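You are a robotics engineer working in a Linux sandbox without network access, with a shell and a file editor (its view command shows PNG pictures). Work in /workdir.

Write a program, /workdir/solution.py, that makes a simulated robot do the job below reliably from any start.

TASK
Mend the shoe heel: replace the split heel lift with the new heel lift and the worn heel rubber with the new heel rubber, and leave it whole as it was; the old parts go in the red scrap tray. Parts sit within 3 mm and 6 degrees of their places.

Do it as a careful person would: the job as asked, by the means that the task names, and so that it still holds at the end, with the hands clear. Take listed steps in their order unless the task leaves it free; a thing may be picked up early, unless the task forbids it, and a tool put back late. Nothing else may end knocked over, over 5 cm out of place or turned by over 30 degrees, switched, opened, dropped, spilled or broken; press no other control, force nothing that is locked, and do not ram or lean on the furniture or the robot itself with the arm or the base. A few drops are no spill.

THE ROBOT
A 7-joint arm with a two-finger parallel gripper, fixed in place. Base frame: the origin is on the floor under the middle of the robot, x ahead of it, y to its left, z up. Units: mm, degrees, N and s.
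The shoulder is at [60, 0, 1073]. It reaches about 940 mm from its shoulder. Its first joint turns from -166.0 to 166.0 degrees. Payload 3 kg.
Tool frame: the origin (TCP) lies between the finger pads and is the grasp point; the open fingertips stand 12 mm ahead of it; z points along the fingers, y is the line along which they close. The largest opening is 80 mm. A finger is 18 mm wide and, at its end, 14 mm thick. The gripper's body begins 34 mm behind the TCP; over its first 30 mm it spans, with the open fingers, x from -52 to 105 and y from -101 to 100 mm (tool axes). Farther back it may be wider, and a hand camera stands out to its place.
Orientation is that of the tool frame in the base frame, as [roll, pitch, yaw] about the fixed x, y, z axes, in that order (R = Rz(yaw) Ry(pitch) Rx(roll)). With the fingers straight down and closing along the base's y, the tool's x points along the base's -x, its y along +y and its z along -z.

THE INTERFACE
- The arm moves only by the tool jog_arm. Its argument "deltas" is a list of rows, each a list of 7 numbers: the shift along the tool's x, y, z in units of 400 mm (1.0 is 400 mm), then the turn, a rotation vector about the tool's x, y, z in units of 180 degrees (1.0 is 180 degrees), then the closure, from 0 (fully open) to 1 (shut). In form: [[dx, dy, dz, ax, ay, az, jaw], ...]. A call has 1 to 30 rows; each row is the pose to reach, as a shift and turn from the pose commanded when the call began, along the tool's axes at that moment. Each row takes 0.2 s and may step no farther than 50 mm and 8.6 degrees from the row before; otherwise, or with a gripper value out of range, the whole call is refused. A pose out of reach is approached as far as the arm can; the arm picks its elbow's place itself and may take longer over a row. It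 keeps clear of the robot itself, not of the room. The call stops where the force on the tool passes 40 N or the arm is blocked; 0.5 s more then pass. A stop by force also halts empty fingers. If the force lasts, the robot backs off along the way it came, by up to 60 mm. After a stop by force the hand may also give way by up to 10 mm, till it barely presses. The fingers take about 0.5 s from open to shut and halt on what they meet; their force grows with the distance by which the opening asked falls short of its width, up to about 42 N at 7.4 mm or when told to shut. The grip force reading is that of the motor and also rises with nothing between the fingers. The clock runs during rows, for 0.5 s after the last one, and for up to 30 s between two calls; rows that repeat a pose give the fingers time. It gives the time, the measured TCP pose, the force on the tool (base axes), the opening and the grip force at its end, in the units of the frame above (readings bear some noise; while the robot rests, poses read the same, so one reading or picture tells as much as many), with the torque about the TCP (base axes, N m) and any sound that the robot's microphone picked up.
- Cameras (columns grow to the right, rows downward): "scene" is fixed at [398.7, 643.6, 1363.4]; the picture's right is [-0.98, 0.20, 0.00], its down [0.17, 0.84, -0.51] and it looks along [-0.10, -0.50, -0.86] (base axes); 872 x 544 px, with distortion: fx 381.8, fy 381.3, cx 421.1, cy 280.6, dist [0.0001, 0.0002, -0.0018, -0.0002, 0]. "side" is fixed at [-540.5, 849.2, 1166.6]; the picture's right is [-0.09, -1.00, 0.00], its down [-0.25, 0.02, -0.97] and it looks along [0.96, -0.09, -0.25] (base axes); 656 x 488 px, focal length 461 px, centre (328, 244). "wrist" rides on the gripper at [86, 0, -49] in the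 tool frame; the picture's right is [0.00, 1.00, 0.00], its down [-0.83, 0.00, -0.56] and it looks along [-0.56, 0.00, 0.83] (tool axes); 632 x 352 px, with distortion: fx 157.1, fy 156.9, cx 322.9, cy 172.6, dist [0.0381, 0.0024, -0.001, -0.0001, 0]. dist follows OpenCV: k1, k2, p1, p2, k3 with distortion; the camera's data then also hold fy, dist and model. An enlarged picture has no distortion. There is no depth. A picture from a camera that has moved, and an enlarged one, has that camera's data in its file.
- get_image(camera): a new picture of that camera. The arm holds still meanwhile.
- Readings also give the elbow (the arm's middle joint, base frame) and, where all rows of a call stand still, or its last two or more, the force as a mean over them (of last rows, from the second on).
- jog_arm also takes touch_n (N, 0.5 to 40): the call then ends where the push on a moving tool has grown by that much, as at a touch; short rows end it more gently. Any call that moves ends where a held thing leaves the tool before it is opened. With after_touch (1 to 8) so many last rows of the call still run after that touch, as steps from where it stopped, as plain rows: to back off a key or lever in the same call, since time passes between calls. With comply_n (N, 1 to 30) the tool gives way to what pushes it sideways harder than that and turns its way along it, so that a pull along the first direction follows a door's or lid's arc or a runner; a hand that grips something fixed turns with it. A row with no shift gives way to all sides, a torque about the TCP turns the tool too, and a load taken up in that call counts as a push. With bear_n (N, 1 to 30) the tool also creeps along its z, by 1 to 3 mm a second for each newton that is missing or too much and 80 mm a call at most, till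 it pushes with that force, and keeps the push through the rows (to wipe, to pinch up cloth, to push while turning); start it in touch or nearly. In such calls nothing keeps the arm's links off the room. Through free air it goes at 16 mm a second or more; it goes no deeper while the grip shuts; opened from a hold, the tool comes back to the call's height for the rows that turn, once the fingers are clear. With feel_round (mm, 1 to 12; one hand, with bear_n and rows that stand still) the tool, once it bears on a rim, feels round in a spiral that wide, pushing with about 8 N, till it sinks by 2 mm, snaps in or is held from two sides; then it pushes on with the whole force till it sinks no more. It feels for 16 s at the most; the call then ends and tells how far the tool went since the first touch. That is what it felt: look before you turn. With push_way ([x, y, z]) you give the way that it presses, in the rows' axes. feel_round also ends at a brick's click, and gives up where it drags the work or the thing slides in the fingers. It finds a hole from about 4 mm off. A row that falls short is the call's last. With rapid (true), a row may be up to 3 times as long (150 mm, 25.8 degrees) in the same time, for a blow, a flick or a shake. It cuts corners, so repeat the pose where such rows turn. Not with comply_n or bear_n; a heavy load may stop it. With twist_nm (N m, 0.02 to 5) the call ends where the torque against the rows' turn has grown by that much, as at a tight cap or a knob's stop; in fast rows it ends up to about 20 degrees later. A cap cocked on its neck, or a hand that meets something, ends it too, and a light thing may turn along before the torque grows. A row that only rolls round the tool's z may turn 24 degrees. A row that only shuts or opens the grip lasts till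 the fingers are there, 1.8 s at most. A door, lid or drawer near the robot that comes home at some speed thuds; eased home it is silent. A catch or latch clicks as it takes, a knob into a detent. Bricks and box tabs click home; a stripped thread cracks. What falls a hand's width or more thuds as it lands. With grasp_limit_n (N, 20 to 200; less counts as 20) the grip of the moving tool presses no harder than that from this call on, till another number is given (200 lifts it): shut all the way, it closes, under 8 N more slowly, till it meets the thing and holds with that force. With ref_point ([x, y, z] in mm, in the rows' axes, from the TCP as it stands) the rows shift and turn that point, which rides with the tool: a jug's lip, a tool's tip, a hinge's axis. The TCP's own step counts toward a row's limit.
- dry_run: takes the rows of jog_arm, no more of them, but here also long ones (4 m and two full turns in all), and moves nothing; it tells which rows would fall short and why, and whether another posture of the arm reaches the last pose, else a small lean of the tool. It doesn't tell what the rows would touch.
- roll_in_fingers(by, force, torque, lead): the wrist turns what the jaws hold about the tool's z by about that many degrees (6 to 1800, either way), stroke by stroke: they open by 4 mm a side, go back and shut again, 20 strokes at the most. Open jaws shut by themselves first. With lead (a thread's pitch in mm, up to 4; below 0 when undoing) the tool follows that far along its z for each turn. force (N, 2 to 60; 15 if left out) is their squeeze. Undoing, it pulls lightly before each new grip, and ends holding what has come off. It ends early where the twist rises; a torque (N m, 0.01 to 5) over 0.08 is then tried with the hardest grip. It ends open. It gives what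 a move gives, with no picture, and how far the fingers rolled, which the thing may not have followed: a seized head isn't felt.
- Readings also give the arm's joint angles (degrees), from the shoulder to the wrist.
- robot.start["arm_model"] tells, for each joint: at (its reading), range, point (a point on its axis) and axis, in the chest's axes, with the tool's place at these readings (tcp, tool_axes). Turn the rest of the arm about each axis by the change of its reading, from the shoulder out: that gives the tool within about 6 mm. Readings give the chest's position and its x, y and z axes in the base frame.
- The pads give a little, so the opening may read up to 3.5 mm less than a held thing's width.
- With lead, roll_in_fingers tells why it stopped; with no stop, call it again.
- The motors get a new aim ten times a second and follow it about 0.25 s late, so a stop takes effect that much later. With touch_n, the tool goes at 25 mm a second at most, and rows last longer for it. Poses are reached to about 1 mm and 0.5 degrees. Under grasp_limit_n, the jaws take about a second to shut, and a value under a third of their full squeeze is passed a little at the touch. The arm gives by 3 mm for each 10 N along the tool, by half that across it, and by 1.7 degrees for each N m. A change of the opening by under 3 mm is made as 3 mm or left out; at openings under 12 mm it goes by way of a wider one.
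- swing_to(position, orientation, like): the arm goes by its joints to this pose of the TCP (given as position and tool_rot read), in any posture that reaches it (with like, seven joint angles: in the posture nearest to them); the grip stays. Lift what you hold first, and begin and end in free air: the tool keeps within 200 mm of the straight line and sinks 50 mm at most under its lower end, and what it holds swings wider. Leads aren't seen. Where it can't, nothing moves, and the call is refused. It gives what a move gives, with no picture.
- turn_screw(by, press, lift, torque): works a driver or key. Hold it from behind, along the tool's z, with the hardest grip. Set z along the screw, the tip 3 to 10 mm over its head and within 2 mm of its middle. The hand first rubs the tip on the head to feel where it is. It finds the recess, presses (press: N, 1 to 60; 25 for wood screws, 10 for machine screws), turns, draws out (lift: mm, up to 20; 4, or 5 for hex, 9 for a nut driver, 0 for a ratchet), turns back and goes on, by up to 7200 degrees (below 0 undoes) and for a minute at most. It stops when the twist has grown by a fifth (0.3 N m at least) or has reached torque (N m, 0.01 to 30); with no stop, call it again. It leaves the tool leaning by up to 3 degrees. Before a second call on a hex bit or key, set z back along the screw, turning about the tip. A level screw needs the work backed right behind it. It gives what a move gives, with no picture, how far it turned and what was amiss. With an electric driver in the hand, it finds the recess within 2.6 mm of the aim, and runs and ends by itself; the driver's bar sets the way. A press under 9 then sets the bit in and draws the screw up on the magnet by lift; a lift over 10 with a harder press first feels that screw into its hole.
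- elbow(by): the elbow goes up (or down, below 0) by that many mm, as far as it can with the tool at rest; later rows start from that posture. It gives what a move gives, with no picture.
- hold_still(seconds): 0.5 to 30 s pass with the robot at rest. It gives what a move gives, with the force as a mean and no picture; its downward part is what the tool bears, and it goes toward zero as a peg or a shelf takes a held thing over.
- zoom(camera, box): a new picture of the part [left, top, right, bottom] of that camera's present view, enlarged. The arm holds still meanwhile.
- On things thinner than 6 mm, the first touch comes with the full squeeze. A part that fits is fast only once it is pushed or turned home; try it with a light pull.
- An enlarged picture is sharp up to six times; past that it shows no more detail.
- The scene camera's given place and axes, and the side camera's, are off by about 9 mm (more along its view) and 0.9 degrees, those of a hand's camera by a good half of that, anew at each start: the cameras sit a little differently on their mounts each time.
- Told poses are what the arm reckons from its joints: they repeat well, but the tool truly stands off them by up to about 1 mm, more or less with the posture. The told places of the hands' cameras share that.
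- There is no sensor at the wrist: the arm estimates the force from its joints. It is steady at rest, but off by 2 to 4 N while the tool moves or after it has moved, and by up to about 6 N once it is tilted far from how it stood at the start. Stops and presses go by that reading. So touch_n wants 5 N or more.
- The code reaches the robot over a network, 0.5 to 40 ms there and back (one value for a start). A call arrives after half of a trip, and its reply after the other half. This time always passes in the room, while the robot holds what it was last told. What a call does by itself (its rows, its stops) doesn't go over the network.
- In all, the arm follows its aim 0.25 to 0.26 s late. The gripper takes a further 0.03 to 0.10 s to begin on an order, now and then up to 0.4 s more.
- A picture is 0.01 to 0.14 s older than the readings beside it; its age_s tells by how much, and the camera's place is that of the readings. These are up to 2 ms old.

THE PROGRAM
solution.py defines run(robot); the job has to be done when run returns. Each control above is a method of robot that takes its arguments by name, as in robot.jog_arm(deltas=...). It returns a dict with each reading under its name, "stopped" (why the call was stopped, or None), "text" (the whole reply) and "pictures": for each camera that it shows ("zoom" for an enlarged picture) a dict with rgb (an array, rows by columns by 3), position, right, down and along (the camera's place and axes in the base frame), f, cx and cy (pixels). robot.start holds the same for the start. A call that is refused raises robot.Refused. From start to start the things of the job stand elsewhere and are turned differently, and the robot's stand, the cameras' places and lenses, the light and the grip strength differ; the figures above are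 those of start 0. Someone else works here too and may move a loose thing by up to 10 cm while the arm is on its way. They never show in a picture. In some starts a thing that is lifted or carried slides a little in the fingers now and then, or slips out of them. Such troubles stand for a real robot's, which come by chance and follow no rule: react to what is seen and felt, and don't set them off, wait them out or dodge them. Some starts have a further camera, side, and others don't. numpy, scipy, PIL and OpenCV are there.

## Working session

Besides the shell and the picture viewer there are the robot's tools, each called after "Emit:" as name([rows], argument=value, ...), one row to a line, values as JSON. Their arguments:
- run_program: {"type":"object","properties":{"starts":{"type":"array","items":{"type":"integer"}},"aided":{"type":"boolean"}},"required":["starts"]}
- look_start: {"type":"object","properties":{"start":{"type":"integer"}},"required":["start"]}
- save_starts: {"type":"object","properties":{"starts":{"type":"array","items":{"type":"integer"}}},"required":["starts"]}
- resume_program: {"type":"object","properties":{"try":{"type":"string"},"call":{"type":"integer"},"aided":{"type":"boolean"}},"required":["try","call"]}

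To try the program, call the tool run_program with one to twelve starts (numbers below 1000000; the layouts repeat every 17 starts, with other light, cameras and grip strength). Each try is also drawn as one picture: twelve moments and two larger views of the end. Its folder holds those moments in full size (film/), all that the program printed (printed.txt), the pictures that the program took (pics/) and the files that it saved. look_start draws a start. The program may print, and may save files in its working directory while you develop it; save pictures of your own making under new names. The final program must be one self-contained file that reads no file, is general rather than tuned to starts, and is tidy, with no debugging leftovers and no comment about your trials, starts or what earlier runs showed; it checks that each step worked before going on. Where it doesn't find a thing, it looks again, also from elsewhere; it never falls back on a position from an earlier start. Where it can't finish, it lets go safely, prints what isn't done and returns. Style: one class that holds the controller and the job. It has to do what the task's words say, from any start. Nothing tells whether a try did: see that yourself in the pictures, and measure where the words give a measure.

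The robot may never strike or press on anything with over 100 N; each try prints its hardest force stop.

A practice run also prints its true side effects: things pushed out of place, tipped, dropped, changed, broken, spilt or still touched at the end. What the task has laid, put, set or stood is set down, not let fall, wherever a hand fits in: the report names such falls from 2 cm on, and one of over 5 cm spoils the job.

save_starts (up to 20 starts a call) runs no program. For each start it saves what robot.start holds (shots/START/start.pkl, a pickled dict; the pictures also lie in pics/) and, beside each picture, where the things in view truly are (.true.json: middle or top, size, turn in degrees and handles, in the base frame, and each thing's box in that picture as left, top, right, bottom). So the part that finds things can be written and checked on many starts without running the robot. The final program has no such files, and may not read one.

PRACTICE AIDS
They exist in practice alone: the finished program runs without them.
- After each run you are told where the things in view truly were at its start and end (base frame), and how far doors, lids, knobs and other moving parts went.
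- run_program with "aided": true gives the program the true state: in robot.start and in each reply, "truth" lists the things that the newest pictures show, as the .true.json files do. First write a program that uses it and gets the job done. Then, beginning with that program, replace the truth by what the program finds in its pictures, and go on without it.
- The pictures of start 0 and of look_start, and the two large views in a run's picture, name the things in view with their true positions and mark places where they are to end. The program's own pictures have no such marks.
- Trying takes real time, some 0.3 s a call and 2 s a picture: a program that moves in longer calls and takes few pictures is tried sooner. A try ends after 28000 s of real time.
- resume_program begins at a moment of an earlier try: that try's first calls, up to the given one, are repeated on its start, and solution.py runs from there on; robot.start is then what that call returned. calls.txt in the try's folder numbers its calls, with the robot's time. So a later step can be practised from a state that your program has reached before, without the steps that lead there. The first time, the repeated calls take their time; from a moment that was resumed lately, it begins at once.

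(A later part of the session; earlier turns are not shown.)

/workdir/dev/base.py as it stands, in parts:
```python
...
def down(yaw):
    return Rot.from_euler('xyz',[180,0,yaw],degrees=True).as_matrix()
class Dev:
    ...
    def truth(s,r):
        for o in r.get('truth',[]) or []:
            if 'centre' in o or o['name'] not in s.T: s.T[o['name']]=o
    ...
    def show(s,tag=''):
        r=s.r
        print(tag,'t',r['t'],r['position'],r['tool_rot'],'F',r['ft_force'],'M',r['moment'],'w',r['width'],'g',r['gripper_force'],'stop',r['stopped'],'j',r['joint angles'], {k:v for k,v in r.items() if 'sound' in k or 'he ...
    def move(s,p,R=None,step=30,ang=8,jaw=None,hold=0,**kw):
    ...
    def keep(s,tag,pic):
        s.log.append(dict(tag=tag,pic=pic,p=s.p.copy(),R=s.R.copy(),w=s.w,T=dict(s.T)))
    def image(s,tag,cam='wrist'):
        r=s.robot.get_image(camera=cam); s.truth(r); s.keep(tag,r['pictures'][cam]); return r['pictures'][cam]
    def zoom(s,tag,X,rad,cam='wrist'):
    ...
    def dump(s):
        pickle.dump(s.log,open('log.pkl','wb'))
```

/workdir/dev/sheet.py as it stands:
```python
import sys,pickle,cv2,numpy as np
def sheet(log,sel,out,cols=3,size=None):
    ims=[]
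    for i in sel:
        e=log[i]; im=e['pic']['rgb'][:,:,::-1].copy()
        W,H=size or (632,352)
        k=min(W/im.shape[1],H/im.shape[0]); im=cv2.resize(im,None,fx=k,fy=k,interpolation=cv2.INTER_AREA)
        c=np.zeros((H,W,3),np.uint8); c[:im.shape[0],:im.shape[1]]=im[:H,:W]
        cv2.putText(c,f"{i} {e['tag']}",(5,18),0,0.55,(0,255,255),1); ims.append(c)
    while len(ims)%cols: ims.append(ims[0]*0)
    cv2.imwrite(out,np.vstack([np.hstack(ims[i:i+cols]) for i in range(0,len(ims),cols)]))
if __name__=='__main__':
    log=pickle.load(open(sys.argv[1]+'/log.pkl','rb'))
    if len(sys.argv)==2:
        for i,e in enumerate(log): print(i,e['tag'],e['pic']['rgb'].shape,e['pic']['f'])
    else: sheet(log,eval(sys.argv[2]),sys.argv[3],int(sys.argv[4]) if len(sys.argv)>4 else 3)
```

Emit:
run_program(starts=[3], aided=true)

```text
start 3: the program ran to its end; ended at 117 s after 94 calls; force stops 0; side effects: none; picture: runs/004_start3/film.png
truly, at the start (base frame, mm): broad heel lift middle [340.0, 499.0, 820.0], turned -45.0 degrees; new heel lift middle [337.0, 378.0, 744.0], turned -87.0 degrees; red heel lift middle [342.0, 497.0, 836.0], turned -45.0 degrees; small heel lift middle [343.0, 496.0, 844.0], turned -45.0 degrees; new heel rubber middle [235.0, 555.0, 744.0], turned 85.0 degrees; split heel lift middle [341.0, 498.0, 828.0], turned -45.0 degrees; worn heel rubber middle [344.0, 495.0, 853.0], turned -45.0 degrees; red scrap tray top [536.0, 253.0, 744.0], turned -45.0 degrees; red scrap tray middle [536.0, 253.0, 754.0], turned -45.0 degrees
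truly, at the end (base frame, mm): broad heel lift middle [340.0, 499.0, 820.0], turned -45.0 degrees; new heel lift middle [337.0, 378.0, 744.0], turned -87.0 degrees; red heel lift middle [342.0, 497.0, 836.0], turned -45.0 degrees; small heel lift middle [343.0, 496.0, 844.0], turned -45.0 degrees; new heel rubber middle [235.0, 555.0, 744.0], turned 85.0 degrees; split heel lift middle [341.0, 498.0, 828.0], turned -45.0 degrees; worn heel rubber middle [344.0, 495.0, 853.0], turned -45.0 degrees; red scrap tray top [536.0, 253.0, 744.0], turned -45.0 degrees; heel leaflet middle [500.0, 657.0, 873.0], turned -44.0 degrees; red scrap tray middle [536.0, 253.0, 754.0], turned -45.0 degrees
9.14, 28.26]
moment: [-0.33, 0.42, 0.08]
width: 0.0
gripper_force: 21.6
joint angles: [36.7, 22.1, 21.5, 123.5, -13.4, 36.5, -67.1]
elbow: [193.9, 138.1, 1336.9]
joints allow a turn about the tool's z of: [230.0, -170.0]
chest position: [-0.5, -0.7, 1072.9]
chest axes: [[1.0, 0.0, 0.0005], [0.0, 1.0, 0.0007], [-0.0005, -0.0007, 1.0]]
push1 t 99.2 [356.6, 482.8, 869.9] [-179.8, 0.0, -44.9] F [-4.3, -2.4, 16.7] M [-0.34, 0.35, -0.07] w 0.0 g 22.2 stop None j [36.6, 22.0, 21.6, 123.7, -13.4, 36.3, -67.4] {}
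push1 t 100.3 [356.6, 482.8, 869.9] [-179.8, 0.0, -45.0] F [-4.9, -3.2, 19.0] M [-0.35, 0.36, -0.09] w 0.0 g 21.4 stop None j [36.6, 22.0, 21.6, 123.6, -13.4, 36.3, -67.4] {}
push1 t 101.5 [356.6, 482.8, 869.9] [-179.8, 0.0, -45.0] F [-5.2, -3.7, 21.2] M [-0.38, 0.38, -0.08] w 0.0 g 22.5 stop None j [36.6, 22.0, 21.6, 123.6, -13.5, 36.3, -67.4] {}
push1 t 102.6 [356.6, 482.8, 869.9] [-179.8, 0.0, -45.0] F [-5.6, -4.5, 23.3] M [-0.38, 0.39, -0.07] w 0.0 g 22.4 stop None j [36.6, 22.0, 21.6, 123.6, -13.5, 36.3, -67.4] {}
push1 t 103.7 [356.6, 482.8, 869.9] [-179.8, 0.0, -44.9] F [-5.9, -5.3, 25.6] M [-0.4, 0.41, -0.07] w 0.0 g 22.2 stop None j [36.6, 22.1, 21.6, 123.6, -13.5, 36.3, -67.4] {}
push1 t 104.8 [356.6, 482.8, 869.8] [-179.8, 0.0, -44.9] F [-6.3, -6.0, 27.7] M [-0.42, 0.42, -0.07] w 0.0 g 21.9 stop None j [36.6, 22.1, 21.6, 123.6, -13.5, 36.3, -67.4] {}
push1 t 105.9 [356.6, 482.8, 869.8] [-179.8, 0.0, -44.9] F [-6.9, -6.8, 29.8] M [-0.43, 0.43, -0.07] w 0.0 g 22.1 stop None j [36.6, 22.1, 21.6, 123.6, -13.5, 36.3, -67.4] {}
push1 t 107.0 [356.6, 482.8, 869.8] [-179.8, 0.0, -44.9] F [-7.3, -7.5, 32.0] M [-0.44, 0.43, -0.07] w 0.0 g 21.7 stop None j [36.6, 22.1, 21.6, 123.6, -13.5, 36.3, -67.3] {}
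push1 t 108.1 [356.6, 482.8, 869.8] [-179.8, 0.0, -44.9] F [-7.8, -8.3, 34.2] M [-0.45, 0.44, -0.07] w 0.0 g 22.1 stop None j [36.6, 22.1, 21.6, 123.6, -13.6, 36.3, -67.3] {}
zoom hand315 [346, 142, 510, 306] 2.98 times; it has an f, cx and cy of its own 1994.8 30.4 303.5
zoom hand315 [248, 325, 582, 544] 2.47 times; it has an f, cx and cy of its own 938.2 450.8 -110.2
zoom hand225 [346, 142, 510, 306] 2.98 times; it has an f, cx and cy of its own 1994.8 30.4 303.5
zoom hand225 [248, 325, 582, 544] 2.47 times; it has an f, cx and cy of its own 938.2 450.8 -110.2
zoom hand180 [347, 142, 510, 306] 2.98 times; it has an f, cx and cy of its own 1994.8 29.0 303.5
zoom hand180 [248, 325, 582, 544] 2.47 times; it has an f, cx and cy of its own 938.2 450.8 -110.2
```

```bash
cd /workdir; grep -v '^zoom' runs/004_start3/printed.txt | sed 's/ j \[.*//; s/ M \[[^]]*\]//; s/stop None//; s/ w [0-9.]* g [0-9.]*//' | head -62 | cut -c1-170; python3 - <<'EOF'
import sys; sys.path.insert(0,'dev')
from sheet import *
log=pickle.load(open('runs/004_start3/log.pkl','rb'))
sheet(log,[0,2,4,1,3,5],'v/a.png',3,(656,488))
EOF
```

```text
A t 5.3 [344.8, 495.0, 900.0] [-180.0, -0.2, -45.1] F [-0.1, 0.5, -0.7] 
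still t 6.2 [344.8, 494.9, 900.2] [-180.0, -0.1, -45.3] F [0.4, 0.3, -1.1] 
still t 7.1 [344.8, 494.9, 900.1] [-180.0, -0.1, -45.3] F [0.4, 0.3, -1.1] 
still t 8.0 [344.8, 494.9, 900.1] [-180.0, -0.1, -45.3] F [0.3, 0.3, -1.2] 
still t 8.9 [344.8, 494.9, 900.1] [-180.0, -0.1, -45.3] F [0.4, 0.3, -1.2] 
x+.3 t 9.7 [344.8, 494.9, 900.1] [-180.0, -0.1, -45.3] F [0.4, 0.3, -1.1] 
x+.3 t 10.4 [344.8, 494.9, 900.1] [-180.0, -0.1, -45.3] F [0.4, 0.2, -1.1] 
x+.3 t 11.1 [345.2, 493.6, 900.2] [-180.0, -0.1, -45.3] F [1.4, 0.3, -0.4] 
x+.3 t 11.8 [345.1, 493.7, 900.2] [-180.0, -0.1, -45.3] F [1.4, 0.4, -0.5] 
x+.3 t 12.5 [345.1, 493.7, 900.2] [-180.0, -0.1, -45.3] F [1.4, 0.3, -0.5] 
x+.3 t 13.2 [345.1, 493.7, 900.2] [-180.0, -0.1, -45.3] F [1.4, 0.3, -0.5] 
x-.3 t 13.9 [345.1, 493.7, 900.2] [-180.0, -0.1, -45.3] F [1.4, 0.3, -0.5] 
x-.3 t 14.7 [345.1, 493.7, 900.2] [-180.0, -0.1, -45.3] F [1.4, 0.3, -0.5] 
x-.3 t 15.4 [345.1, 493.7, 900.2] [-180.0, -0.1, -45.3] F [1.3, 0.4, -0.5] 
x-.3 t 16.1 [345.1, 493.7, 900.2] [-180.0, -0.1, -45.3] F [1.4, 0.3, -0.4] 
x-.3 t 16.8 [344.5, 495.0, 900.2] [-180.0, -0.2, -45.3] F [0.8, 0.8, -0.2] 
x-.3 t 17.5 [344.6, 495.0, 900.2] [-180.0, -0.1, -45.3] F [0.8, 0.7, 0.0] 
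down10 t 19.0 [344.7, 495.1, 890.0] [-180.0, -0.2, -45.3] F [0.7, -0.6, -0.2] 
up10 t 20.5 [344.5, 494.8, 900.0] [-180.0, -0.1, -45.3] F [-0.7, -0.3, -1.7] 
down10 t 22.1 [344.4, 495.0, 889.7] [-180.0, -0.2, -45.3] F [-0.8, -0.6, -0.9] 
up10 t 23.6 [344.3, 494.8, 899.8] [-180.0, -0.1, -45.3] F [-0.5, 0.4, -0.3] 
down10 t 25.1 [344.3, 494.8, 889.9] [-180.0, -0.2, -45.3] F [-0.7, 0.8, 0.9] 
up10 t 26.6 [344.3, 494.6, 899.9] [-180.0, -0.1, -45.3] F [-0.6, 1.1, -1.7] 
down10 t 28.1 [344.4, 494.7, 889.7] [-180.0, -0.2, -45.3] F [0.5, 1.1, -2.3] 
up10 t 29.6 [344.1, 494.7, 900.2] [-180.0, -0.1, -45.3] F [0.3, 0.0, -2.1] 
down10 hold t 32.1 [344.1, 494.7, 890.2] [-180.0, -0.2, -45.3] F [-0.6, 0.6, -0.7] 
up10 hold t 34.6 [344.0, 494.7, 900.0] [-180.0, -0.1, -45.3] F [0.5, -0.1, -2.0] 
down10 hold t 37.2 [344.5, 494.6, 890.3] [-180.0, -0.2, -45.3] F [0.4, 0.4, 0.2] 
up10 hold t 39.7 [344.1, 494.2, 899.5] [-180.0, -0.1, -45.3] F [0.1, 1.2, -1.9] 
down10 hold t 42.2 [344.2, 494.8, 889.8] [-180.0, -0.1, -45.3] F [-0.8, -0.1, 0.6] 
up10 hold t 44.7 [344.1, 494.5, 899.3] [-180.0, -0.1, -45.3] F [0.7, -0.5, -1.7] 
down1 t 45.4 [344.1, 494.5, 899.4] [-180.0, -0.2, -45.3] F [0.8, -0.4, -1.7] 
down1 t 46.1 [344.3, 494.5, 898.1] [-180.0, -0.2, -45.3] F [1.0, -0.4, -1.3] 
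down1 t 46.9 [344.4, 494.5, 897.0] [-180.0, -0.1, -45.3] F [1.0, -0.2, -0.4] 
down1 t 47.6 [344.1, 494.5, 896.0] [-180.0, -0.1, -45.3] F [1.3, 0.4, 0.4] 
down1 t 48.3 [344.1, 494.6, 894.7] [-180.0, -0.1, -45.3] F [0.2, 1.0, 0.7] 
down1 t 49.0 [344.0, 494.5, 893.9] [-180.0, -0.1, -45.3] F [0.1, 0.9, 0.8] 
down1 t 49.7 [344.1, 494.7, 892.8] [-180.0, -0.1, -45.3] F [-0.2, 1.5, 0.4] 
down1 t 50.4 [344.2, 494.6, 891.9] [-180.0, -0.1, -45.3] F [0.5, 2.0, -0.2] 
touch 1 6 t 57.1 [356.7, 481.9, 869.9] [-180.0, -0.1, -44.8] F [-0.4, 0.8, 0.2] stop stopped in row 16: the force on the tool changed by as much as was asked; the command
touch 2 6 t 60.8 [356.7, 481.7, 869.6] [-180.0, -0.1, -44.8] F [0.5, 0.5, 0.1] stop stopped in row 9: the force on the tool changed by as much as was asked; the commanded
touch 3 6 t 64.1 [357.3, 481.5, 869.8] [-179.9, -0.1, -44.9] F [0.7, -0.9, 0.3] stop stopped in row 7: the force on the tool changed by as much as was asked; the commande
touch 3 6 t 67.3 [356.9, 481.8, 869.9] [179.7, 0.1, -44.9] F [-0.7, 0.9, 0.5] stop stopped in row 7: the force on the tool changed by as much as was asked; the commanded 
touch 5 6 t 70.1 [356.8, 481.4, 870.0] [-179.9, 0.0, -44.8] F [0.4, -0.9, 0.1] stop stopped in row 4: the force on the tool changed by as much as was asked; the commanded
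touch 2 10 t 74.0 [357.1, 482.7, 869.8] [180.0, 0.1, -44.8] F [-1.9, -0.5, 0.3] stop stopped in row 10: the force on the tool changed by as much as was asked; the command
touch 1 10 t 79.5 [356.5, 481.7, 869.6] [180.0, 0.0, -45.3] F [0.9, -0.3, -0.6] stop stopped in row 17: the force on the tool changed by as much as was asked; the command
touch 2 10 t 83.4 [356.8, 482.2, 869.7] [180.0, 0.0, -44.8] F [1.4, -0.1, 0.5] stop stopped in row 10: the force on the tool changed by as much as was asked; the commande
touch 1 30 t 90.6 [356.5, 481.5, 869.8] [179.9, 0.0, -44.8] F [-2.1, -1.9, 3.5] stop stopped in row 26: the force on the tool changed by as much as was asked; the command
bear10 t 94.2 [356.6, 482.8, 869.9] [-180.0, 0.0, -45.3] F [-1.7, -2.3, 8.5] 
bear30 t 96.7 [356.6, 482.7, 869.8] [-179.9, 0.0, -45.2] F [-5.7, -9.0, 28.3] 
t: 96.7
position: [356.6, 482.7, 869.8]
tool_rot: [-179.9, 0.0, -45.2]
ft_force: [-5.7, -9.0, 28.3]
mean force: [-5.69, -9.14, 28.26]
moment: [-0.33, 0.42, 0.08]
width: 0.0
gripper_force: 21.6
joint angles: [36.7, 22.1, 21.5, 123.5, -13.4, 36.5, -67.1]
elbow: [193.9, 138.1, 1336.9]
joints allow a turn about the tool's z of: [230.0, -170.0]
chest position: [-0.5, -0.7, 1072.9]
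```

View /workdir/v/a.png

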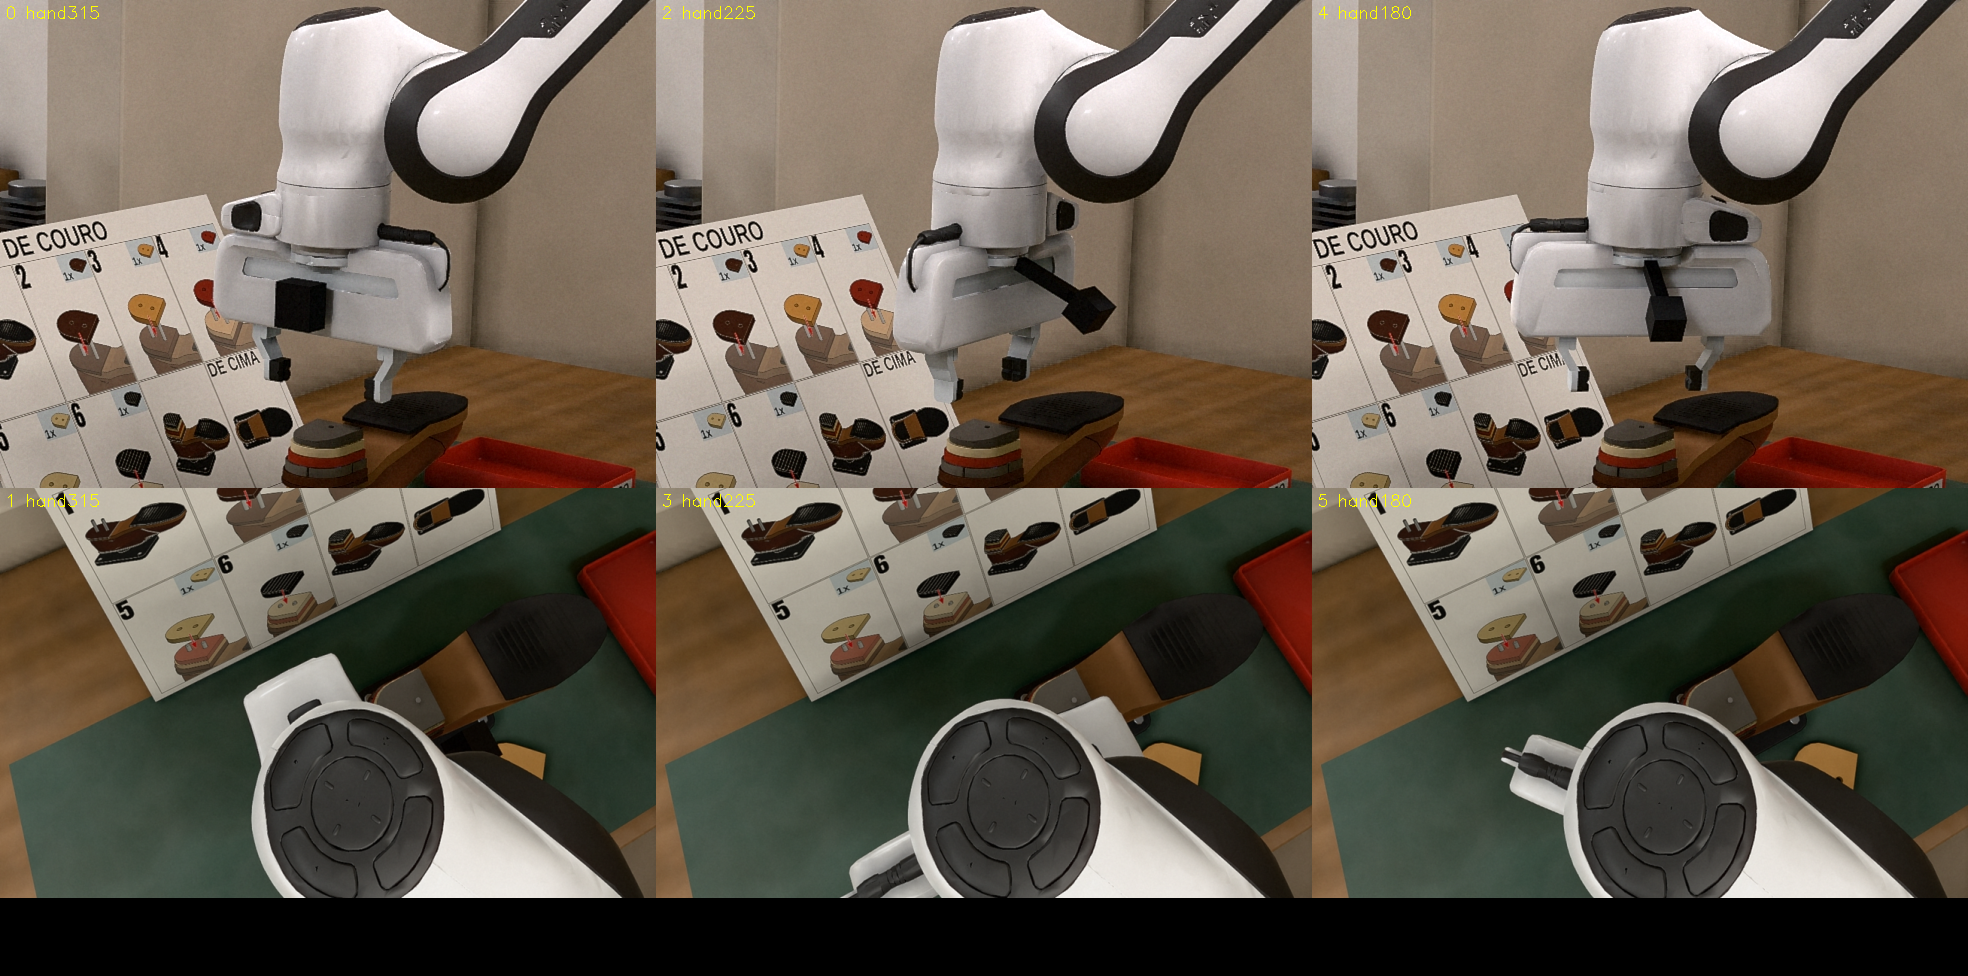

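```bash
cd /workdir; cat > dev/e3.py <<'EOF'
def run(robot):
    s=Dev(robot)
    try: job(s)
    finally: s.dump()
def job(s):
    H=np.array(s.T['worn heel rubber']['centre']); u=np.array([1,-1,0])/2**.5; v=np.array([1,1,0])/2**.5; Z=np.array([0,0,1.])
    def full(tag,box=(70,0,562,274)):
        r=s.robot.zoom(camera='wrist',box=list(box)); s.truth(r); s.keep(tag,r['pictures']['zoom']); print(tag,r['text'],r['pictures']['zoom']['f'],r['pictures']['zoom']['cx'],r['pictures']['zoom']['cy'])
    def at(a,b,z): p=H+u*a+v*b; p[2]=z; return p
    s.move(at(0,-20,1020),down(225),hold=2); s.show('over'); full('over'); s.image('overfull')
    s.move(at(-170,-20,960),down(225),hold=2); full('left')
    s.move(at(250,-20,960),down(225),hold=2); full('right')
    for k,(off,yaw,z) in enumerate([((0,0),225,930),((-40,0),270,905),((0,0),360,905),((-40,0),315,915),((0,0),315,890)]):
        R=down(yaw)
        p=H+R[:,0]*off[0]+R[:,1]*off[1]; p[2]=z
        s.move(p,R,hold=2); s.zoom('cal%d'%k,H,55)
    s.move(at(0,0,910),down(315))
    for n in ('new heel lift','new heel rubber'):
        c=np.array(s.T[n]['centre'])
        s.move([c[0]+25,c[1]+25,905],down(225),hold=2); s.zoom(n,c,60)
    r=s.robot.dry_run(deltas=[[0,0,0,0,0,0,0],[0,0,.1,0,0,0,0]]); print(r)
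    r=s.robot.dry_run(deltas=[[-2,0,0,0,0,0,0],[0,0,0,0,0,.95,0]]); print(r)
EOF
cat dev/base.py dev/e3.py > solution.py
```

```text
(no output)
```

Emit:
run_program(starts=[17,18,19,21,22,23,24,25,28,29,31,32], aided=true)

```text
start 17: the program ran to its end; ended at 27 s after 24 calls; force stops 0; side effects: none; picture: runs/005_start17/film.png
truly, at the start (base frame, mm): broad heel lift middle [411.0, 640.0, 820.0], turned -45.0 degrees; new heel lift middle [196.0, 694.0, 744.0], turned 51.0 degrees; red heel lift middle [413.0, 638.0, 836.0], turned -45.0 degrees; small heel lift middle [414.0, 637.0, 844.0], turned -45.0 degrees; new heel rubber middle [299.0, 648.0, 744.0], turned -159.0 degrees; split heel lift middle [412.0, 639.0, 828.0], turned -45.0 degrees; worn heel rubber middle [414.0, 636.0, 853.0], turned -45.0 degrees; red scrap tray top [607.0, 394.0, 744.0], turned -45.0 degrees
truly, at the end (base frame, mm): broad heel lift middle [411.0, 640.0, 820.0], turned -45.0 degrees; new heel lift middle [196.0, 694.0, 744.0], turned 51.0 degrees; red heel lift middle [413.0, 638.0, 836.0], turned -45.0 degrees; small heel lift middle [414.0, 637.0, 844.0], turned -45.0 degrees; new heel rubber middle [299.0, 648.0, 744.0], turned -159.0 degrees; split heel lift middle [412.0, 639.0, 828.0], turned -45.0 degrees; worn heel rubber middle [414.0, 636.0, 853.0], turned -45.0 degrees; red scrap tray top [607.0, 394.0, 744.0], turned -45.0 degrees; heel leaflet middle [542.0, 805.0, 873.0], turned -38.0 degrees; red scrap tray middle [607.0, 394.0, 754.0], turned -45.0 degrees
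 47.0, 9.0], 'yaw': -159.0, 'tilt': 0, 'foot_top_z': [740.0, 749.0]}, {'name': 'split heel lift', 'centre': [412.0, 639.0, 828.0], 'size': [60.0, 56.0, 8.0], 'yaw': -45.0, 'tilt': 0, 'foot_top_z': [824.0, 832.0]}, {'name': 'worn heel rubber', 'centre': [414.0, 636.0, 853.0], 'size': [52.0, 47.0, 9.0], 'yaw': -45.0, 'tilt': 0, 'foot_top_z': [848.0, 858.0]}, {'name': 'red scrap tray', 'top': [607.0, 394.0, 744.0], 'size': [96.0, 156.0], 'yaw': -45.0}, {'name': 'heel leaflet', 'centre': [542.0, 805.0, 873.0], 'size': [420.0, 193.0, 265.0], 'yaw': -38.0, 'tilt': 0, 'foot_top_z': [740.0, 1005.0]}, {'name': 'red scrap tray', 'centre': [607.0, 394.0, 754.0], 'size': [110.0, 170.0, 28.0], 'yaw': -45.0, 'tilt': 0, 'foot_top_z': [740.0, 768.0]}], 'pictures': {}}
{'stopped': None, 'text': 'would fall short: row 1, 2 (row 1: the arm is stretched; short by 711.0 mm and 0.0 degrees; another posture of the arm reaches the last pose)', 'would fall short': 'row 1, 2 (row 1: the arm is stretched; short by 711.0 mm and 0.0 degrees; another posture of the arm reaches the last pose)', 'truth': [{'name': 'broad heel lift', 'centre': [411.0, 640.0, 820.0], 'size': [62.0, 59.0, 8.0], 'yaw': -45.0, 'tilt': 0, 'foot_top_z': [816.0, 824.0]}, {'name': 'new heel lift', 'centre': [196.0, 694.0, 744.0], 'size': [60.0, 56.0, 8.0], 'yaw': 51.0, 'tilt': 0, 'foot_top_z': [740.0, 748.0]}, {'name': 'red heel lift', 'centre': [413.0, 638.0, 836.0], 'size': [57.0, 53.0, 8.0], 'yaw': -45.0, 'tilt': 0, 'foot_top_z': [832.0, 840.0]}, {'name': 'small heel lift', 'centre': [414.0, 637.0, 844.0], 'size': [55.0, 50.0, 8.0], 'yaw': -45.0, 'tilt': 0, 'foot_top_z': [840.0, 848.0]}, {'name': 'new heel rubber', 'centre': [299.0, 648.0, 744.0], 'size': [52.0, 47.0, 9.0], 'yaw': -159.0, 'tilt': 0, 'foot_top_z': [740.0, 749.0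]}, {'name': 'split heel lift', 'centre': [412.0, 639.0, 828.0], 'size': [60.0, 56.0, 8.0], 'yaw': -45.0, 'tilt': 0, 'foot_top_z': [824.0, 832.0]}, {'name': 'worn heel rubber', 'centre': [414.0, 636.0, 853.0], 'size': [52.0, 47.0, 9.0], 'yaw': -45.0, 'tilt': 0, 'foot_top_z': [848.0, 858.0]}, {'name': 'red scrap tray', 'top': [607.0, 394.0, 744.0], 'size': [96.0, 156.0], 'yaw': -45.0}, {'name': 'heel leaflet', 'centre': [542.0, 805.0, 873.0], 'size': [420.0, 193.0, 265.0], 'yaw': -38.0, 'tilt': 0, 'foot_top_z': [740.0, 1005.0]}, {'name': 'red scrap tray', 'centre': [607.0, 394.0, 754.0], 'size': [110.0, 170.0, 28.0], 'yaw': -45.0, 'tilt': 0, 'foot_top_z': [740.0, 768.0]}], 'pictures': {}}

start 18: the program ran to its end; ended at 27 s after 24 calls; force stops 0; side effects: none; picture: runs/005_start18/film.png
truly, at the start (base frame, mm): broad heel lift middle [411.0, 569.0, 820.0], turned -45.0 degrees; new heel lift middle [328.0, 661.0, 744.0], turned -66.0 degrees; red heel lift middle [413.0, 568.0, 836.0], turned -45.0 degrees; small heel lift middle [413.0, 567.0, 844.0], turned -45.0 degrees; new heel rubber middle [318.0, 538.0, 744.0], turned 171.0 degrees; split heel lift middle [412.0, 568.0, 828.0], turned -45.0 degrees; worn heel rubber middle [414.0, 566.0, 853.0], turned -45.0 degrees; red scrap tray top [607.0, 324.0, 744.0], turned -45.0 degrees; red scrap tray middle [607.0, 324.0, 754.0], turned -45.0 degrees
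truly, at the end (base frame, mm): broad heel lift middle [411.0, 569.0, 820.0], turned -45.0 degrees; new heel lift middle [328.0, 661.0, 744.0], turned -66.0 degrees; red heel lift middle [413.0, 568.0, 836.0], turned -45.0 degrees; small heel lift middle [413.0, 567.0, 844.0], turned -45.0 degrees; new heel rubber middle [318.0, 538.0, 744.0], turned 171.0 degrees; split heel lift middle [412.0, 568.0, 828.0], turned -45.0 degrees; worn heel rubber middle [414.0, 566.0, 853.0], turned -45.0 degrees; red scrap tray top [607.0, 324.0, 744.0], turned -45.0 degrees; heel leaflet middle [526.0, 743.0, 873.0], turned -43.0 degrees; red scrap tray middle [607.0, 324.0, 754.0], turned -45.0 degrees
, 47.0, 9.0], 'yaw': 171.0, 'tilt': 0, 'foot_top_z': [740.0, 749.0]}, {'name': 'split heel lift', 'centre': [412.0, 568.0, 828.0], 'size': [60.0, 56.0, 8.0], 'yaw': -45.0, 'tilt': 0, 'foot_top_z': [824.0, 832.0]}, {'name': 'worn heel rubber', 'centre': [414.0, 566.0, 853.0], 'size': [52.0, 47.0, 9.0], 'yaw': -45.0, 'tilt': 0, 'foot_top_z': [848.0, 858.0]}, {'name': 'red scrap tray', 'top': [607.0, 324.0, 744.0], 'size': [96.0, 156.0], 'yaw': -45.0}, {'name': 'heel leaflet', 'centre': [526.0, 743.0, 873.0], 'size': [420.0, 193.0, 265.0], 'yaw': -43.0, 'tilt': 0, 'foot_top_z': [740.0, 1005.0]}, {'name': 'red scrap tray', 'centre': [607.0, 324.0, 754.0], 'size': [110.0, 170.0, 28.0], 'yaw': -45.0, 'tilt': 0, 'foot_top_z': [740.0, 768.0]}], 'pictures': {}}
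{'stopped': None, 'text': 'would fall short: row 1, 2 (row 1: the arm is stretched; short by 617.0 mm and 0.0 degrees; another posture of the arm reaches the last pose)', 'would fall short': 'row 1, 2 (row 1: the arm is stretched; short by 617.0 mm and 0.0 degrees; another posture of the arm reaches the last pose)', 'truth': [{'name': 'broad heel lift', 'centre': [411.0, 569.0, 820.0], 'size': [62.0, 59.0, 8.0], 'yaw': -45.0, 'tilt': 0, 'foot_top_z': [816.0, 824.0]}, {'name': 'new heel lift', 'centre': [328.0, 661.0, 744.0], 'size': [60.0, 56.0, 8.0], 'yaw': -66.0, 'tilt': 0, 'foot_top_z': [740.0, 748.0]}, {'name': 'red heel lift', 'centre': [413.0, 568.0, 836.0], 'size': [57.0, 53.0, 8.0], 'yaw': -45.0, 'tilt': 0, 'foot_top_z': [832.0, 840.0]}, {'name': 'small heel lift', 'centre': [413.0, 567.0, 844.0], 'size': [55.0, 50.0, 8.0], 'yaw': -45.0, 'tilt': 0, 'foot_top_z': [840.0, 848.0]}, {'name': 'new heel rubber', 'centre': [318.0, 538.0, 744.0], 'size': [52.0, 47.0, 9.0], 'yaw': 171.0, 'tilt': 0, 'foot_top_z': [740.0, 749.0]}, {'name': 'split heel lift', 'centre': [412.0, 568.0, 828.0], 'size': [60.0, 56.0, 8.0], 'yaw': -45.0, 'tilt': 0, 'foot_top_z': [824.0, 832.0]}, {'name': 'worn heel rubber', 'centre': [414.0, 566.0, 853.0], 'size': [52.0, 47.0, 9.0], 'yaw': -45.0, 'tilt': 0, 'foot_top_z': [848.0, 858.0]}, {'name': 'red scrap tray', 'top': [607.0, 324.0, 744.0], 'size': [96.0, 156.0], 'yaw': -45.0}, {'name': 'heel leaflet', 'centre': [526.0, 743.0, 873.0], 'size': [420.0, 193.0, 265.0], 'yaw': -43.0, 'tilt': 0, 'foot_top_z': [740.0, 1005.0]}, {'name': 'red scrap tray', 'centre': [607.0, 324.0, 754.0], 'size': [110.0, 170.0, 28.0], 'yaw': -45.0, 'tilt': 0, 'foot_top_z': [740.0, 768.0]}], 'pictures': {}}

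start 19: the program ran to its end; ended at 27 s after 24 calls; force stops 0; side effects: none; picture: runs/005_start19/film.png
truly, at the start (base frame, mm): broad heel lift middle [411.0, 498.0, 820.0], turned -45.0 degrees; new heel lift middle [273.0, 462.0, 744.0], turned 104.0 degrees; red heel lift middle [413.0, 497.0, 836.0], turned -45.0 degrees; small heel lift middle [413.0, 496.0, 844.0], turned -45.0 degrees; new heel rubber middle [330.0, 533.0, 744.0], turned -74.0 degrees; split heel lift middle [412.0, 498.0, 828.0], turned -45.0 degrees; worn heel rubber middle [414.0, 495.0, 853.0], turned -45.0 degrees; red scrap tray top [607.0, 253.0, 744.0], turned -45.0 degrees; red scrap tray middle [607.0, 253.0, 754.0], turned -45.0 degrees
truly, at the end (base frame, mm): broad heel lift middle [411.0, 498.0, 820.0], turned -45.0 degrees; new heel lift middle [273.0, 462.0, 744.0], turned 104.0 degrees; red heel lift middle [413.0, 497.0, 836.0], turned -45.0 degrees; small heel lift middle [413.0, 496.0, 844.0], turned -45.0 degrees; new heel rubber middle [330.0, 533.0, 744.0], turned -74.0 degrees; split heel lift middle [412.0, 498.0, 828.0], turned -45.0 degrees; worn heel rubber middle [414.0, 495.0, 853.0], turned -45.0 degrees; red scrap tray top [607.0, 253.0, 744.0], turned -45.0 degrees; heel leaflet middle [615.0, 571.0, 873.0], turned -42.0 degrees; red scrap tray middle [607.0, 253.0, 754.0], turned -45.0 degrees
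, 47.0, 9.0], 'yaw': -74.0, 'tilt': 0, 'foot_top_z': [740.0, 749.0]}, {'name': 'split heel lift', 'centre': [412.0, 498.0, 828.0], 'size': [60.0, 56.0, 8.0], 'yaw': -45.0, 'tilt': 0, 'foot_top_z': [824.0, 832.0]}, {'name': 'worn heel rubber', 'centre': [414.0, 495.0, 853.0], 'size': [52.0, 47.0, 9.0], 'yaw': -45.0, 'tilt': 0, 'foot_top_z': [848.0, 858.0]}, {'name': 'red scrap tray', 'top': [607.0, 253.0, 744.0], 'size': [96.0, 156.0], 'yaw': -45.0}, {'name': 'heel leaflet', 'centre': [615.0, 571.0, 873.0], 'size': [420.0, 193.0, 265.0], 'yaw': -42.0, 'tilt': 0, 'foot_top_z': [740.0, 1005.0]}, {'name': 'red scrap tray', 'centre': [607.0, 253.0, 754.0], 'size': [110.0, 170.0, 28.0], 'yaw': -45.0, 'tilt': 0, 'foot_top_z': [740.0, 768.0]}], 'pictures': {}}
{'stopped': None, 'text': 'would fall short: row 1, 2 (row 1: the arm is stretched; short by 620.0 mm and 0.0 degrees; another posture of the arm reaches the last pose)', 'would fall short': 'row 1, 2 (row 1: the arm is stretched; short by 620.0 mm and 0.0 degrees; another posture of the arm reaches the last pose)', 'truth': [{'name': 'broad heel lift', 'centre': [411.0, 498.0, 820.0], 'size': [62.0, 59.0, 8.0], 'yaw': -45.0, 'tilt': 0, 'foot_top_z': [816.0, 824.0]}, {'name': 'new heel lift', 'centre': [273.0, 462.0, 744.0], 'size': [60.0, 56.0, 8.0], 'yaw': 104.0, 'tilt': 0, 'foot_top_z': [740.0, 748.0]}, {'name': 'red heel lift', 'centre': [413.0, 497.0, 836.0], 'size': [57.0, 53.0, 8.0], 'yaw': -45.0, 'tilt': 0, 'foot_top_z': [832.0, 840.0]}, {'name': 'small heel lift', 'centre': [413.0, 496.0, 844.0], 'size': [55.0, 50.0, 8.0], 'yaw': -45.0, 'tilt': 0, 'foot_top_z': [840.0, 848.0]}, {'name': 'new heel rubber', 'centre': [330.0, 533.0, 744.0], 'size': [52.0, 47.0, 9.0], 'yaw': -74.0, 'tilt': 0, 'foot_top_z': [740.0, 749.0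]}, {'name': 'split heel lift', 'centre': [412.0, 498.0, 828.0], 'size': [60.0, 56.0, 8.0], 'yaw': -45.0, 'tilt': 0, 'foot_top_z': [824.0, 832.0]}, {'name': 'worn heel rubber', 'centre': [414.0, 495.0, 853.0], 'size': [52.0, 47.0, 9.0], 'yaw': -45.0, 'tilt': 0, 'foot_top_z': [848.0, 858.0]}, {'name': 'red scrap tray', 'top': [607.0, 253.0, 744.0], 'size': [96.0, 156.0], 'yaw': -45.0}, {'name': 'heel leaflet', 'centre': [615.0, 571.0, 873.0], 'size': [420.0, 193.0, 265.0], 'yaw': -42.0, 'tilt': 0, 'foot_top_z': [740.0, 1005.0]}, {'name': 'red scrap tray', 'centre': [607.0, 253.0, 754.0], 'size': [110.0, 170.0, 28.0], 'yaw': -45.0, 'tilt': 0, 'foot_top_z': [740.0, 768.0]}], 'pictures': {}}

start 21: the program ran to its end; ended at 26 s after 24 calls; force stops 0; side effects: none; picture: runs/005_start21/film.png
truly, at the start (base frame, mm): broad heel lift middle [375.0, 534.0, 820.0], turned -45.0 degrees; new heel lift middle [224.0, 547.0, 744.0], turned -49.0 degrees; red heel lift middle [377.0, 532.0, 836.0], turned -45.0 degrees; small heel lift middle [378.0, 531.0, 844.0], turned -45.0 degrees; new heel rubber middle [315.0, 610.0, 744.0], turned -109.0 degrees; split heel lift middle [376.0, 533.0, 828.0], turned -45.0 degrees; worn heel rubber middle [379.0, 530.0, 853.0], turned -45.0 degrees; red scrap tray top [571.0, 288.0, 744.0], turned -45.0 degrees
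truly, at the end (base frame, mm): broad heel lift middle [375.0, 534.0, 820.0], turned -45.0 degrees; new heel lift middle [224.0, 547.0, 744.0], turned -49.0 degrees; red heel lift middle [377.0, 532.0, 836.0], turned -45.0 degrees; small heel lift middle [378.0, 531.0, 844.0], turned -45.0 degrees; new heel rubber middle [315.0, 610.0, 744.0], turned -109.0 degrees; split heel lift middle [376.0, 533.0, 828.0], turned -45.0 degrees; worn heel rubber middle [379.0, 530.0, 853.0], turned -45.0 degrees; red scrap tray top [571.0, 288.0, 744.0], turned -45.0 degrees; heel leaflet middle [505.0, 685.0, 873.0], turned -42.0 degrees; red scrap tray middle [571.0, 288.0, 754.0], turned -45.0 degrees
47.0, 9.0], 'yaw': -109.0, 'tilt': 0, 'foot_top_z': [740.0, 749.0]}, {'name': 'split heel lift', 'centre': [376.0, 533.0, 828.0], 'size': [60.0, 56.0, 8.0], 'yaw': -45.0, 'tilt': 0, 'foot_top_z': [824.0, 832.0]}, {'name': 'worn heel rubber', 'centre': [379.0, 530.0, 853.0], 'size': [52.0, 47.0, 9.0], 'yaw': -45.0, 'tilt': 0, 'foot_top_z': [848.0, 858.0]}, {'name': 'red scrap tray', 'top': [571.0, 288.0, 744.0], 'size': [96.0, 156.0], 'yaw': -45.0}, {'name': 'heel leaflet', 'centre': [505.0, 685.0, 873.0], 'size': [420.0, 193.0, 265.0], 'yaw': -42.0, 'tilt': 0, 'foot_top_z': [740.0, 1005.0]}, {'name': 'red scrap tray', 'centre': [571.0, 288.0, 754.0], 'size': [110.0, 170.0, 28.0], 'yaw': -45.0, 'tilt': 0, 'foot_top_z': [740.0, 768.0]}], 'pictures': {}}
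{'stopped': None, 'text': 'would fall short: row 1, 2 (row 1: the arm is stretched; short by 680.0 mm and 0.0 degrees; another posture of the arm reaches the last pose)', 'would fall short': 'row 1, 2 (row 1: the arm is stretched; short by 680.0 mm and 0.0 degrees; another posture of the arm reaches the last pose)', 'truth': [{'name': 'broad heel lift', 'centre': [375.0, 534.0, 820.0], 'size': [62.0, 59.0, 8.0], 'yaw': -45.0, 'tilt': 0, 'foot_top_z': [816.0, 824.0]}, {'name': 'new heel lift', 'centre': [224.0, 547.0, 744.0], 'size': [60.0, 56.0, 8.0], 'yaw': -49.0, 'tilt': 0, 'foot_top_z': [740.0, 748.0]}, {'name': 'red heel lift', 'centre': [377.0, 532.0, 836.0], 'size': [57.0, 53.0, 8.0], 'yaw': -45.0, 'tilt': 0, 'foot_top_z': [832.0, 840.0]}, {'name': 'small heel lift', 'centre': [378.0, 531.0, 844.0], 'size': [55.0, 50.0, 8.0], 'yaw': -45.0, 'tilt': 0, 'foot_top_z': [840.0, 848.0]}, {'name': 'new heel rubber', 'centre': [315.0, 610.0, 744.0], 'size': [52.0, 47.0, 9.0], 'yaw': -109.0, 'tilt': 0, 'foot_top_z': [740.0, 749.0]}, {'name': 'split heel lift', 'centre': [376.0, 533.0, 828.0], 'size': [60.0, 56.0, 8.0], 'yaw': -45.0, 'tilt': 0, 'foot_top_z': [824.0, 832.0]}, {'name': 'worn heel rubber', 'centre': [379.0, 530.0, 853.0], 'size': [52.0, 47.0, 9.0], 'yaw': -45.0, 'tilt': 0, 'foot_top_z': [848.0, 858.0]}, {'name': 'red scrap tray', 'top': [571.0, 288.0, 744.0], 'size': [96.0, 156.0], 'yaw': -45.0}, {'name': 'heel leaflet', 'centre': [505.0, 685.0, 873.0], 'size': [420.0, 193.0, 265.0], 'yaw': -42.0, 'tilt': 0, 'foot_top_z': [740.0, 1005.0]}, {'name': 'red scrap tray', 'centre': [571.0, 288.0, 754.0], 'size': [110.0, 170.0, 28.0], 'yaw': -45.0, 'tilt': 0, 'foot_top_z': [740.0, 768.0]}], 'pictures': {}}

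start 22: the program ran to its end; ended at 27 s after 24 calls; force stops 0; side effects: none; picture: runs/005_start22/film.png
truly, at the start (base frame, mm): broad heel lift middle [305.0, 605.0, 820.0], turned -45.0 degrees; new heel lift middle [268.0, 744.0, 744.0], turned 108.0 degrees; red heel lift middle [306.0, 603.0, 836.0], turned -45.0 degrees; small heel lift middle [307.0, 602.0, 844.0], turned -45.0 degrees; new heel rubber middle [350.0, 662.0, 744.0], turned 80.0 degrees; split heel lift middle [306.0, 604.0, 828.0], turned -45.0 degrees; worn heel rubber middle [308.0, 601.0, 853.0], turned -45.0 degrees; red scrap tray top [501.0, 359.0, 744.0], turned -45.0 degrees
truly, at the end (base frame, mm): broad heel lift middle [305.0, 605.0, 820.0], turned -45.0 degrees; new heel lift middle [268.0, 744.0, 744.0], turned 108.0 degrees; red heel lift middle [306.0, 603.0, 836.0], turned -45.0 degrees; small heel lift middle [307.0, 602.0, 844.0], turned -45.0 degrees; new heel rubber middle [350.0, 662.0, 744.0], turned 80.0 degrees; split heel lift middle [306.0, 604.0, 828.0], turned -45.0 degrees; worn heel rubber middle [308.0, 601.0, 853.0], turned -45.0 degrees; red scrap tray top [501.0, 359.0, 744.0], turned -45.0 degrees; heel leaflet middle [489.0, 744.0, 873.0], turned -45.0 degrees; red scrap tray middle [501.0, 359.0, 754.0], turned -45.0 degrees
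.0, 47.0, 9.0], 'yaw': 80.0, 'tilt': 0, 'foot_top_z': [740.0, 749.0]}, {'name': 'split heel lift', 'centre': [306.0, 604.0, 828.0], 'size': [60.0, 56.0, 8.0], 'yaw': -45.0, 'tilt': 0, 'foot_top_z': [824.0, 832.0]}, {'name': 'worn heel rubber', 'centre': [308.0, 601.0, 853.0], 'size': [52.0, 47.0, 9.0], 'yaw': -45.0, 'tilt': 0, 'foot_top_z': [848.0, 858.0]}, {'name': 'red scrap tray', 'top': [501.0, 359.0, 744.0], 'size': [96.0, 156.0], 'yaw': -45.0}, {'name': 'heel leaflet', 'centre': [489.0, 744.0, 873.0], 'size': [420.0, 193.0, 265.0], 'yaw': -45.0, 'tilt': 0, 'foot_top_z': [740.0, 1005.0]}, {'name': 'red scrap tray', 'centre': [501.0, 359.0, 754.0], 'size': [110.0, 170.0, 28.0], 'yaw': -45.0, 'tilt': 0, 'foot_top_z': [740.0, 768.0]}], 'pictures': {}}
{'stopped': None, 'text': 'would fall short: row 1, 2 (row 1: the arm is stretched; short by 748.0 mm and 0.0 degrees; another posture of the arm reaches the last pose)', 'would fall short': 'row 1, 2 (row 1: the arm is stretched; short by 748.0 mm and 0.0 degrees; another posture of the arm reaches the last pose)', 'truth': [{'name': 'broad heel lift', 'centre': [305.0, 605.0, 820.0], 'size': [62.0, 59.0, 8.0], 'yaw': -45.0, 'tilt': 0, 'foot_top_z': [816.0, 824.0]}, {'name': 'new heel lift', 'centre': [268.0, 744.0, 744.0], 'size': [60.0, 56.0, 8.0], 'yaw': 108.0, 'tilt': 0, 'foot_top_z': [740.0, 748.0]}, {'name': 'red heel lift', 'centre': [306.0, 603.0, 836.0], 'size': [57.0, 53.0, 8.0], 'yaw': -45.0, 'tilt': 0, 'foot_top_z': [832.0, 840.0]}, {'name': 'small heel lift', 'centre': [307.0, 602.0, 844.0], 'size': [55.0, 50.0, 8.0], 'yaw': -45.0, 'tilt': 0, 'foot_top_z': [840.0, 848.0]}, {'name': 'new heel rubber', 'centre': [350.0, 662.0, 744.0], 'size': [52.0, 47.0, 9.0], 'yaw': 80.0, 'tilt': 0, 'foot_top_z': [740.0, 749.0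]}, {'name': 'split heel lift', 'centre': [306.0, 604.0, 828.0], 'size': [60.0, 56.0, 8.0], 'yaw': -45.0, 'tilt': 0, 'foot_top_z': [824.0, 832.0]}, {'name': 'worn heel rubber', 'centre': [308.0, 601.0, 853.0], 'size': [52.0, 47.0, 9.0], 'yaw': -45.0, 'tilt': 0, 'foot_top_z': [848.0, 858.0]}, {'name': 'red scrap tray', 'top': [501.0, 359.0, 744.0], 'size': [96.0, 156.0], 'yaw': -45.0}, {'name': 'heel leaflet', 'centre': [489.0, 744.0, 873.0], 'size': [420.0, 193.0, 265.0], 'yaw': -45.0, 'tilt': 0, 'foot_top_z': [740.0, 1005.0]}, {'name': 'red scrap tray', 'centre': [501.0, 359.0, 754.0], 'size': [110.0, 170.0, 28.0], 'yaw': -45.0, 'tilt': 0, 'foot_top_z': [740.0, 768.0]}], 'pictures': {}}

start 23: the program ran to its end; ended at 28 s after 24 calls; force stops 0; side effects: none; picture: runs/005_start23/film.png
truly, at the start (base frame, mm): broad heel lift middle [340.0, 498.0, 820.0], turned -45.0 degrees; new heel lift middle [236.0, 460.0, 744.0], turned 175.0 degrees; red heel lift middle [342.0, 497.0, 836.0], turned -45.0 degrees; small heel lift middle [343.0, 496.0, 844.0], turned -45.0 degrees; new heel rubber middle [203.0, 676.0, 744.0], turned -164.0 degrees; split heel lift middle [341.0, 498.0, 828.0], turned -45.0 degrees; worn heel rubber middle [344.0, 495.0, 853.0], turned -45.0 degrees; red scrap tray top [536.0, 253.0, 744.0], turned -45.0 degrees; red scrap tray middle [536.0, 253.0, 754.0], turned -45.0 degrees; heel leaflet middle [544.0, 590.0, 873.0], turned -50.0 degrees
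truly, at the end (base frame, mm): broad heel lift middle [340.0, 498.0, 820.0], turned -45.0 degrees; new heel lift middle [236.0, 460.0, 744.0], turned 175.0 degrees; red heel lift middle [342.0, 497.0, 836.0], turned -45.0 degrees; small heel lift middle [343.0, 496.0, 844.0], turned -45.0 degrees; new heel rubber middle [203.0, 676.0, 744.0], turned -164.0 degrees; split heel lift middle [341.0, 498.0, 828.0], turned -45.0 degrees; worn heel rubber middle [344.0, 495.0, 853.0], turned -45.0 degrees; red scrap tray top [536.0, 253.0, 744.0], turned -45.0 degrees; heel leaflet middle [544.0, 590.0, 873.0], turned -50.0 degrees
.0, 53.0, 8.0], 'yaw': -45.0, 'tilt': 0, 'foot_top_z': [832.0, 840.0]}, {'name': 'small heel lift', 'centre': [343.0, 496.0, 844.0], 'size': [55.0, 50.0, 8.0], 'yaw': -45.0, 'tilt': 0, 'foot_top_z': [840.0, 848.0]}, {'name': 'new heel rubber', 'centre': [203.0, 676.0, 744.0], 'size': [52.0, 47.0, 9.0], 'yaw': -164.0, 'tilt': 0, 'foot_top_z': [740.0, 749.0]}, {'name': 'split heel lift', 'centre': [341.0, 498.0, 828.0], 'size': [60.0, 56.0, 8.0], 'yaw': -45.0, 'tilt': 0, 'foot_top_z': [824.0, 832.0]}, {'name': 'worn heel rubber', 'centre': [344.0, 495.0, 853.0], 'size': [52.0, 47.0, 9.0], 'yaw': -45.0, 'tilt': 0, 'foot_top_z': [848.0, 858.0]}, {'name': 'red scrap tray', 'top': [536.0, 253.0, 744.0], 'size': [96.0, 156.0], 'yaw': -45.0}, {'name': 'heel leaflet', 'centre': [544.0, 590.0, 873.0], 'size': [420.0, 193.0, 265.0], 'yaw': -50.0, 'tilt': 0, 'foot_top_z': [740.0, 1005.0]}], 'pictures': {}}
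{'stopped': None, 'text': 'would fall short: row 1, 2 (row 1: the arm is stretched; short by 702.0 mm and 0.0 degrees; another posture of the arm reaches the last pose)', 'would fall short': 'row 1, 2 (row 1: the arm is stretched; short by 702.0 mm and 0.0 degrees; another posture of the arm reaches the last pose)', 'truth': [{'name': 'broad heel lift', 'centre': [340.0, 498.0, 820.0], 'size': [62.0, 59.0, 8.0], 'yaw': -45.0, 'tilt': 0, 'foot_top_z': [816.0, 824.0]}, {'name': 'new heel lift', 'centre': [236.0, 460.0, 744.0], 'size': [60.0, 56.0, 8.0], 'yaw': 175.0, 'tilt': 0, 'foot_top_z': [740.0, 748.0]}, {'name': 'red heel lift', 'centre': [342.0, 497.0, 836.0], 'size': [57.0, 53.0, 8.0], 'yaw': -45.0, 'tilt': 0, 'foot_top_z': [832.0, 840.0]}, {'name': 'small heel lift', 'centre': [343.0, 496.0, 844.0], 'size': [55.0, 50.0, 8.0], 'yaw': -45.0, 'tilt': 0, 'foot_top_z': [840.0, 848.0]}, {'name': 'new heel rubber', 'centre': [203.0, 676.0, 744.0], 'size': [52.0, 47.0, 9.0], 'yaw': -164.0, 'tilt': 0, 'foot_top_z': [740.0, 749.0]}, {'name': 'split heel lift', 'centre': [341.0, 498.0, 828.0], 'size': [60.0, 56.0, 8.0], 'yaw': -45.0, 'tilt': 0, 'foot_top_z': [824.0, 832.0]}, {'name': 'worn heel rubber', 'centre': [344.0, 495.0, 853.0], 'size': [52.0, 47.0, 9.0], 'yaw': -45.0, 'tilt': 0, 'foot_top_z': [848.0, 858.0]}, {'name': 'red scrap tray', 'top': [536.0, 253.0, 744.0], 'size': [96.0, 156.0], 'yaw': -45.0}, {'name': 'heel leaflet', 'centre': [544.0, 590.0, 873.0], 'size': [420.0, 193.0, 265.0], 'yaw': -50.0, 'tilt': 0, 'foot_top_z': [740.0, 1005.0]}], 'pictures': {}}

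start 24: the program ran to its end; ended at 27 s after 24 calls; force stops 0; side effects: none; picture: runs/005_start24/film.png
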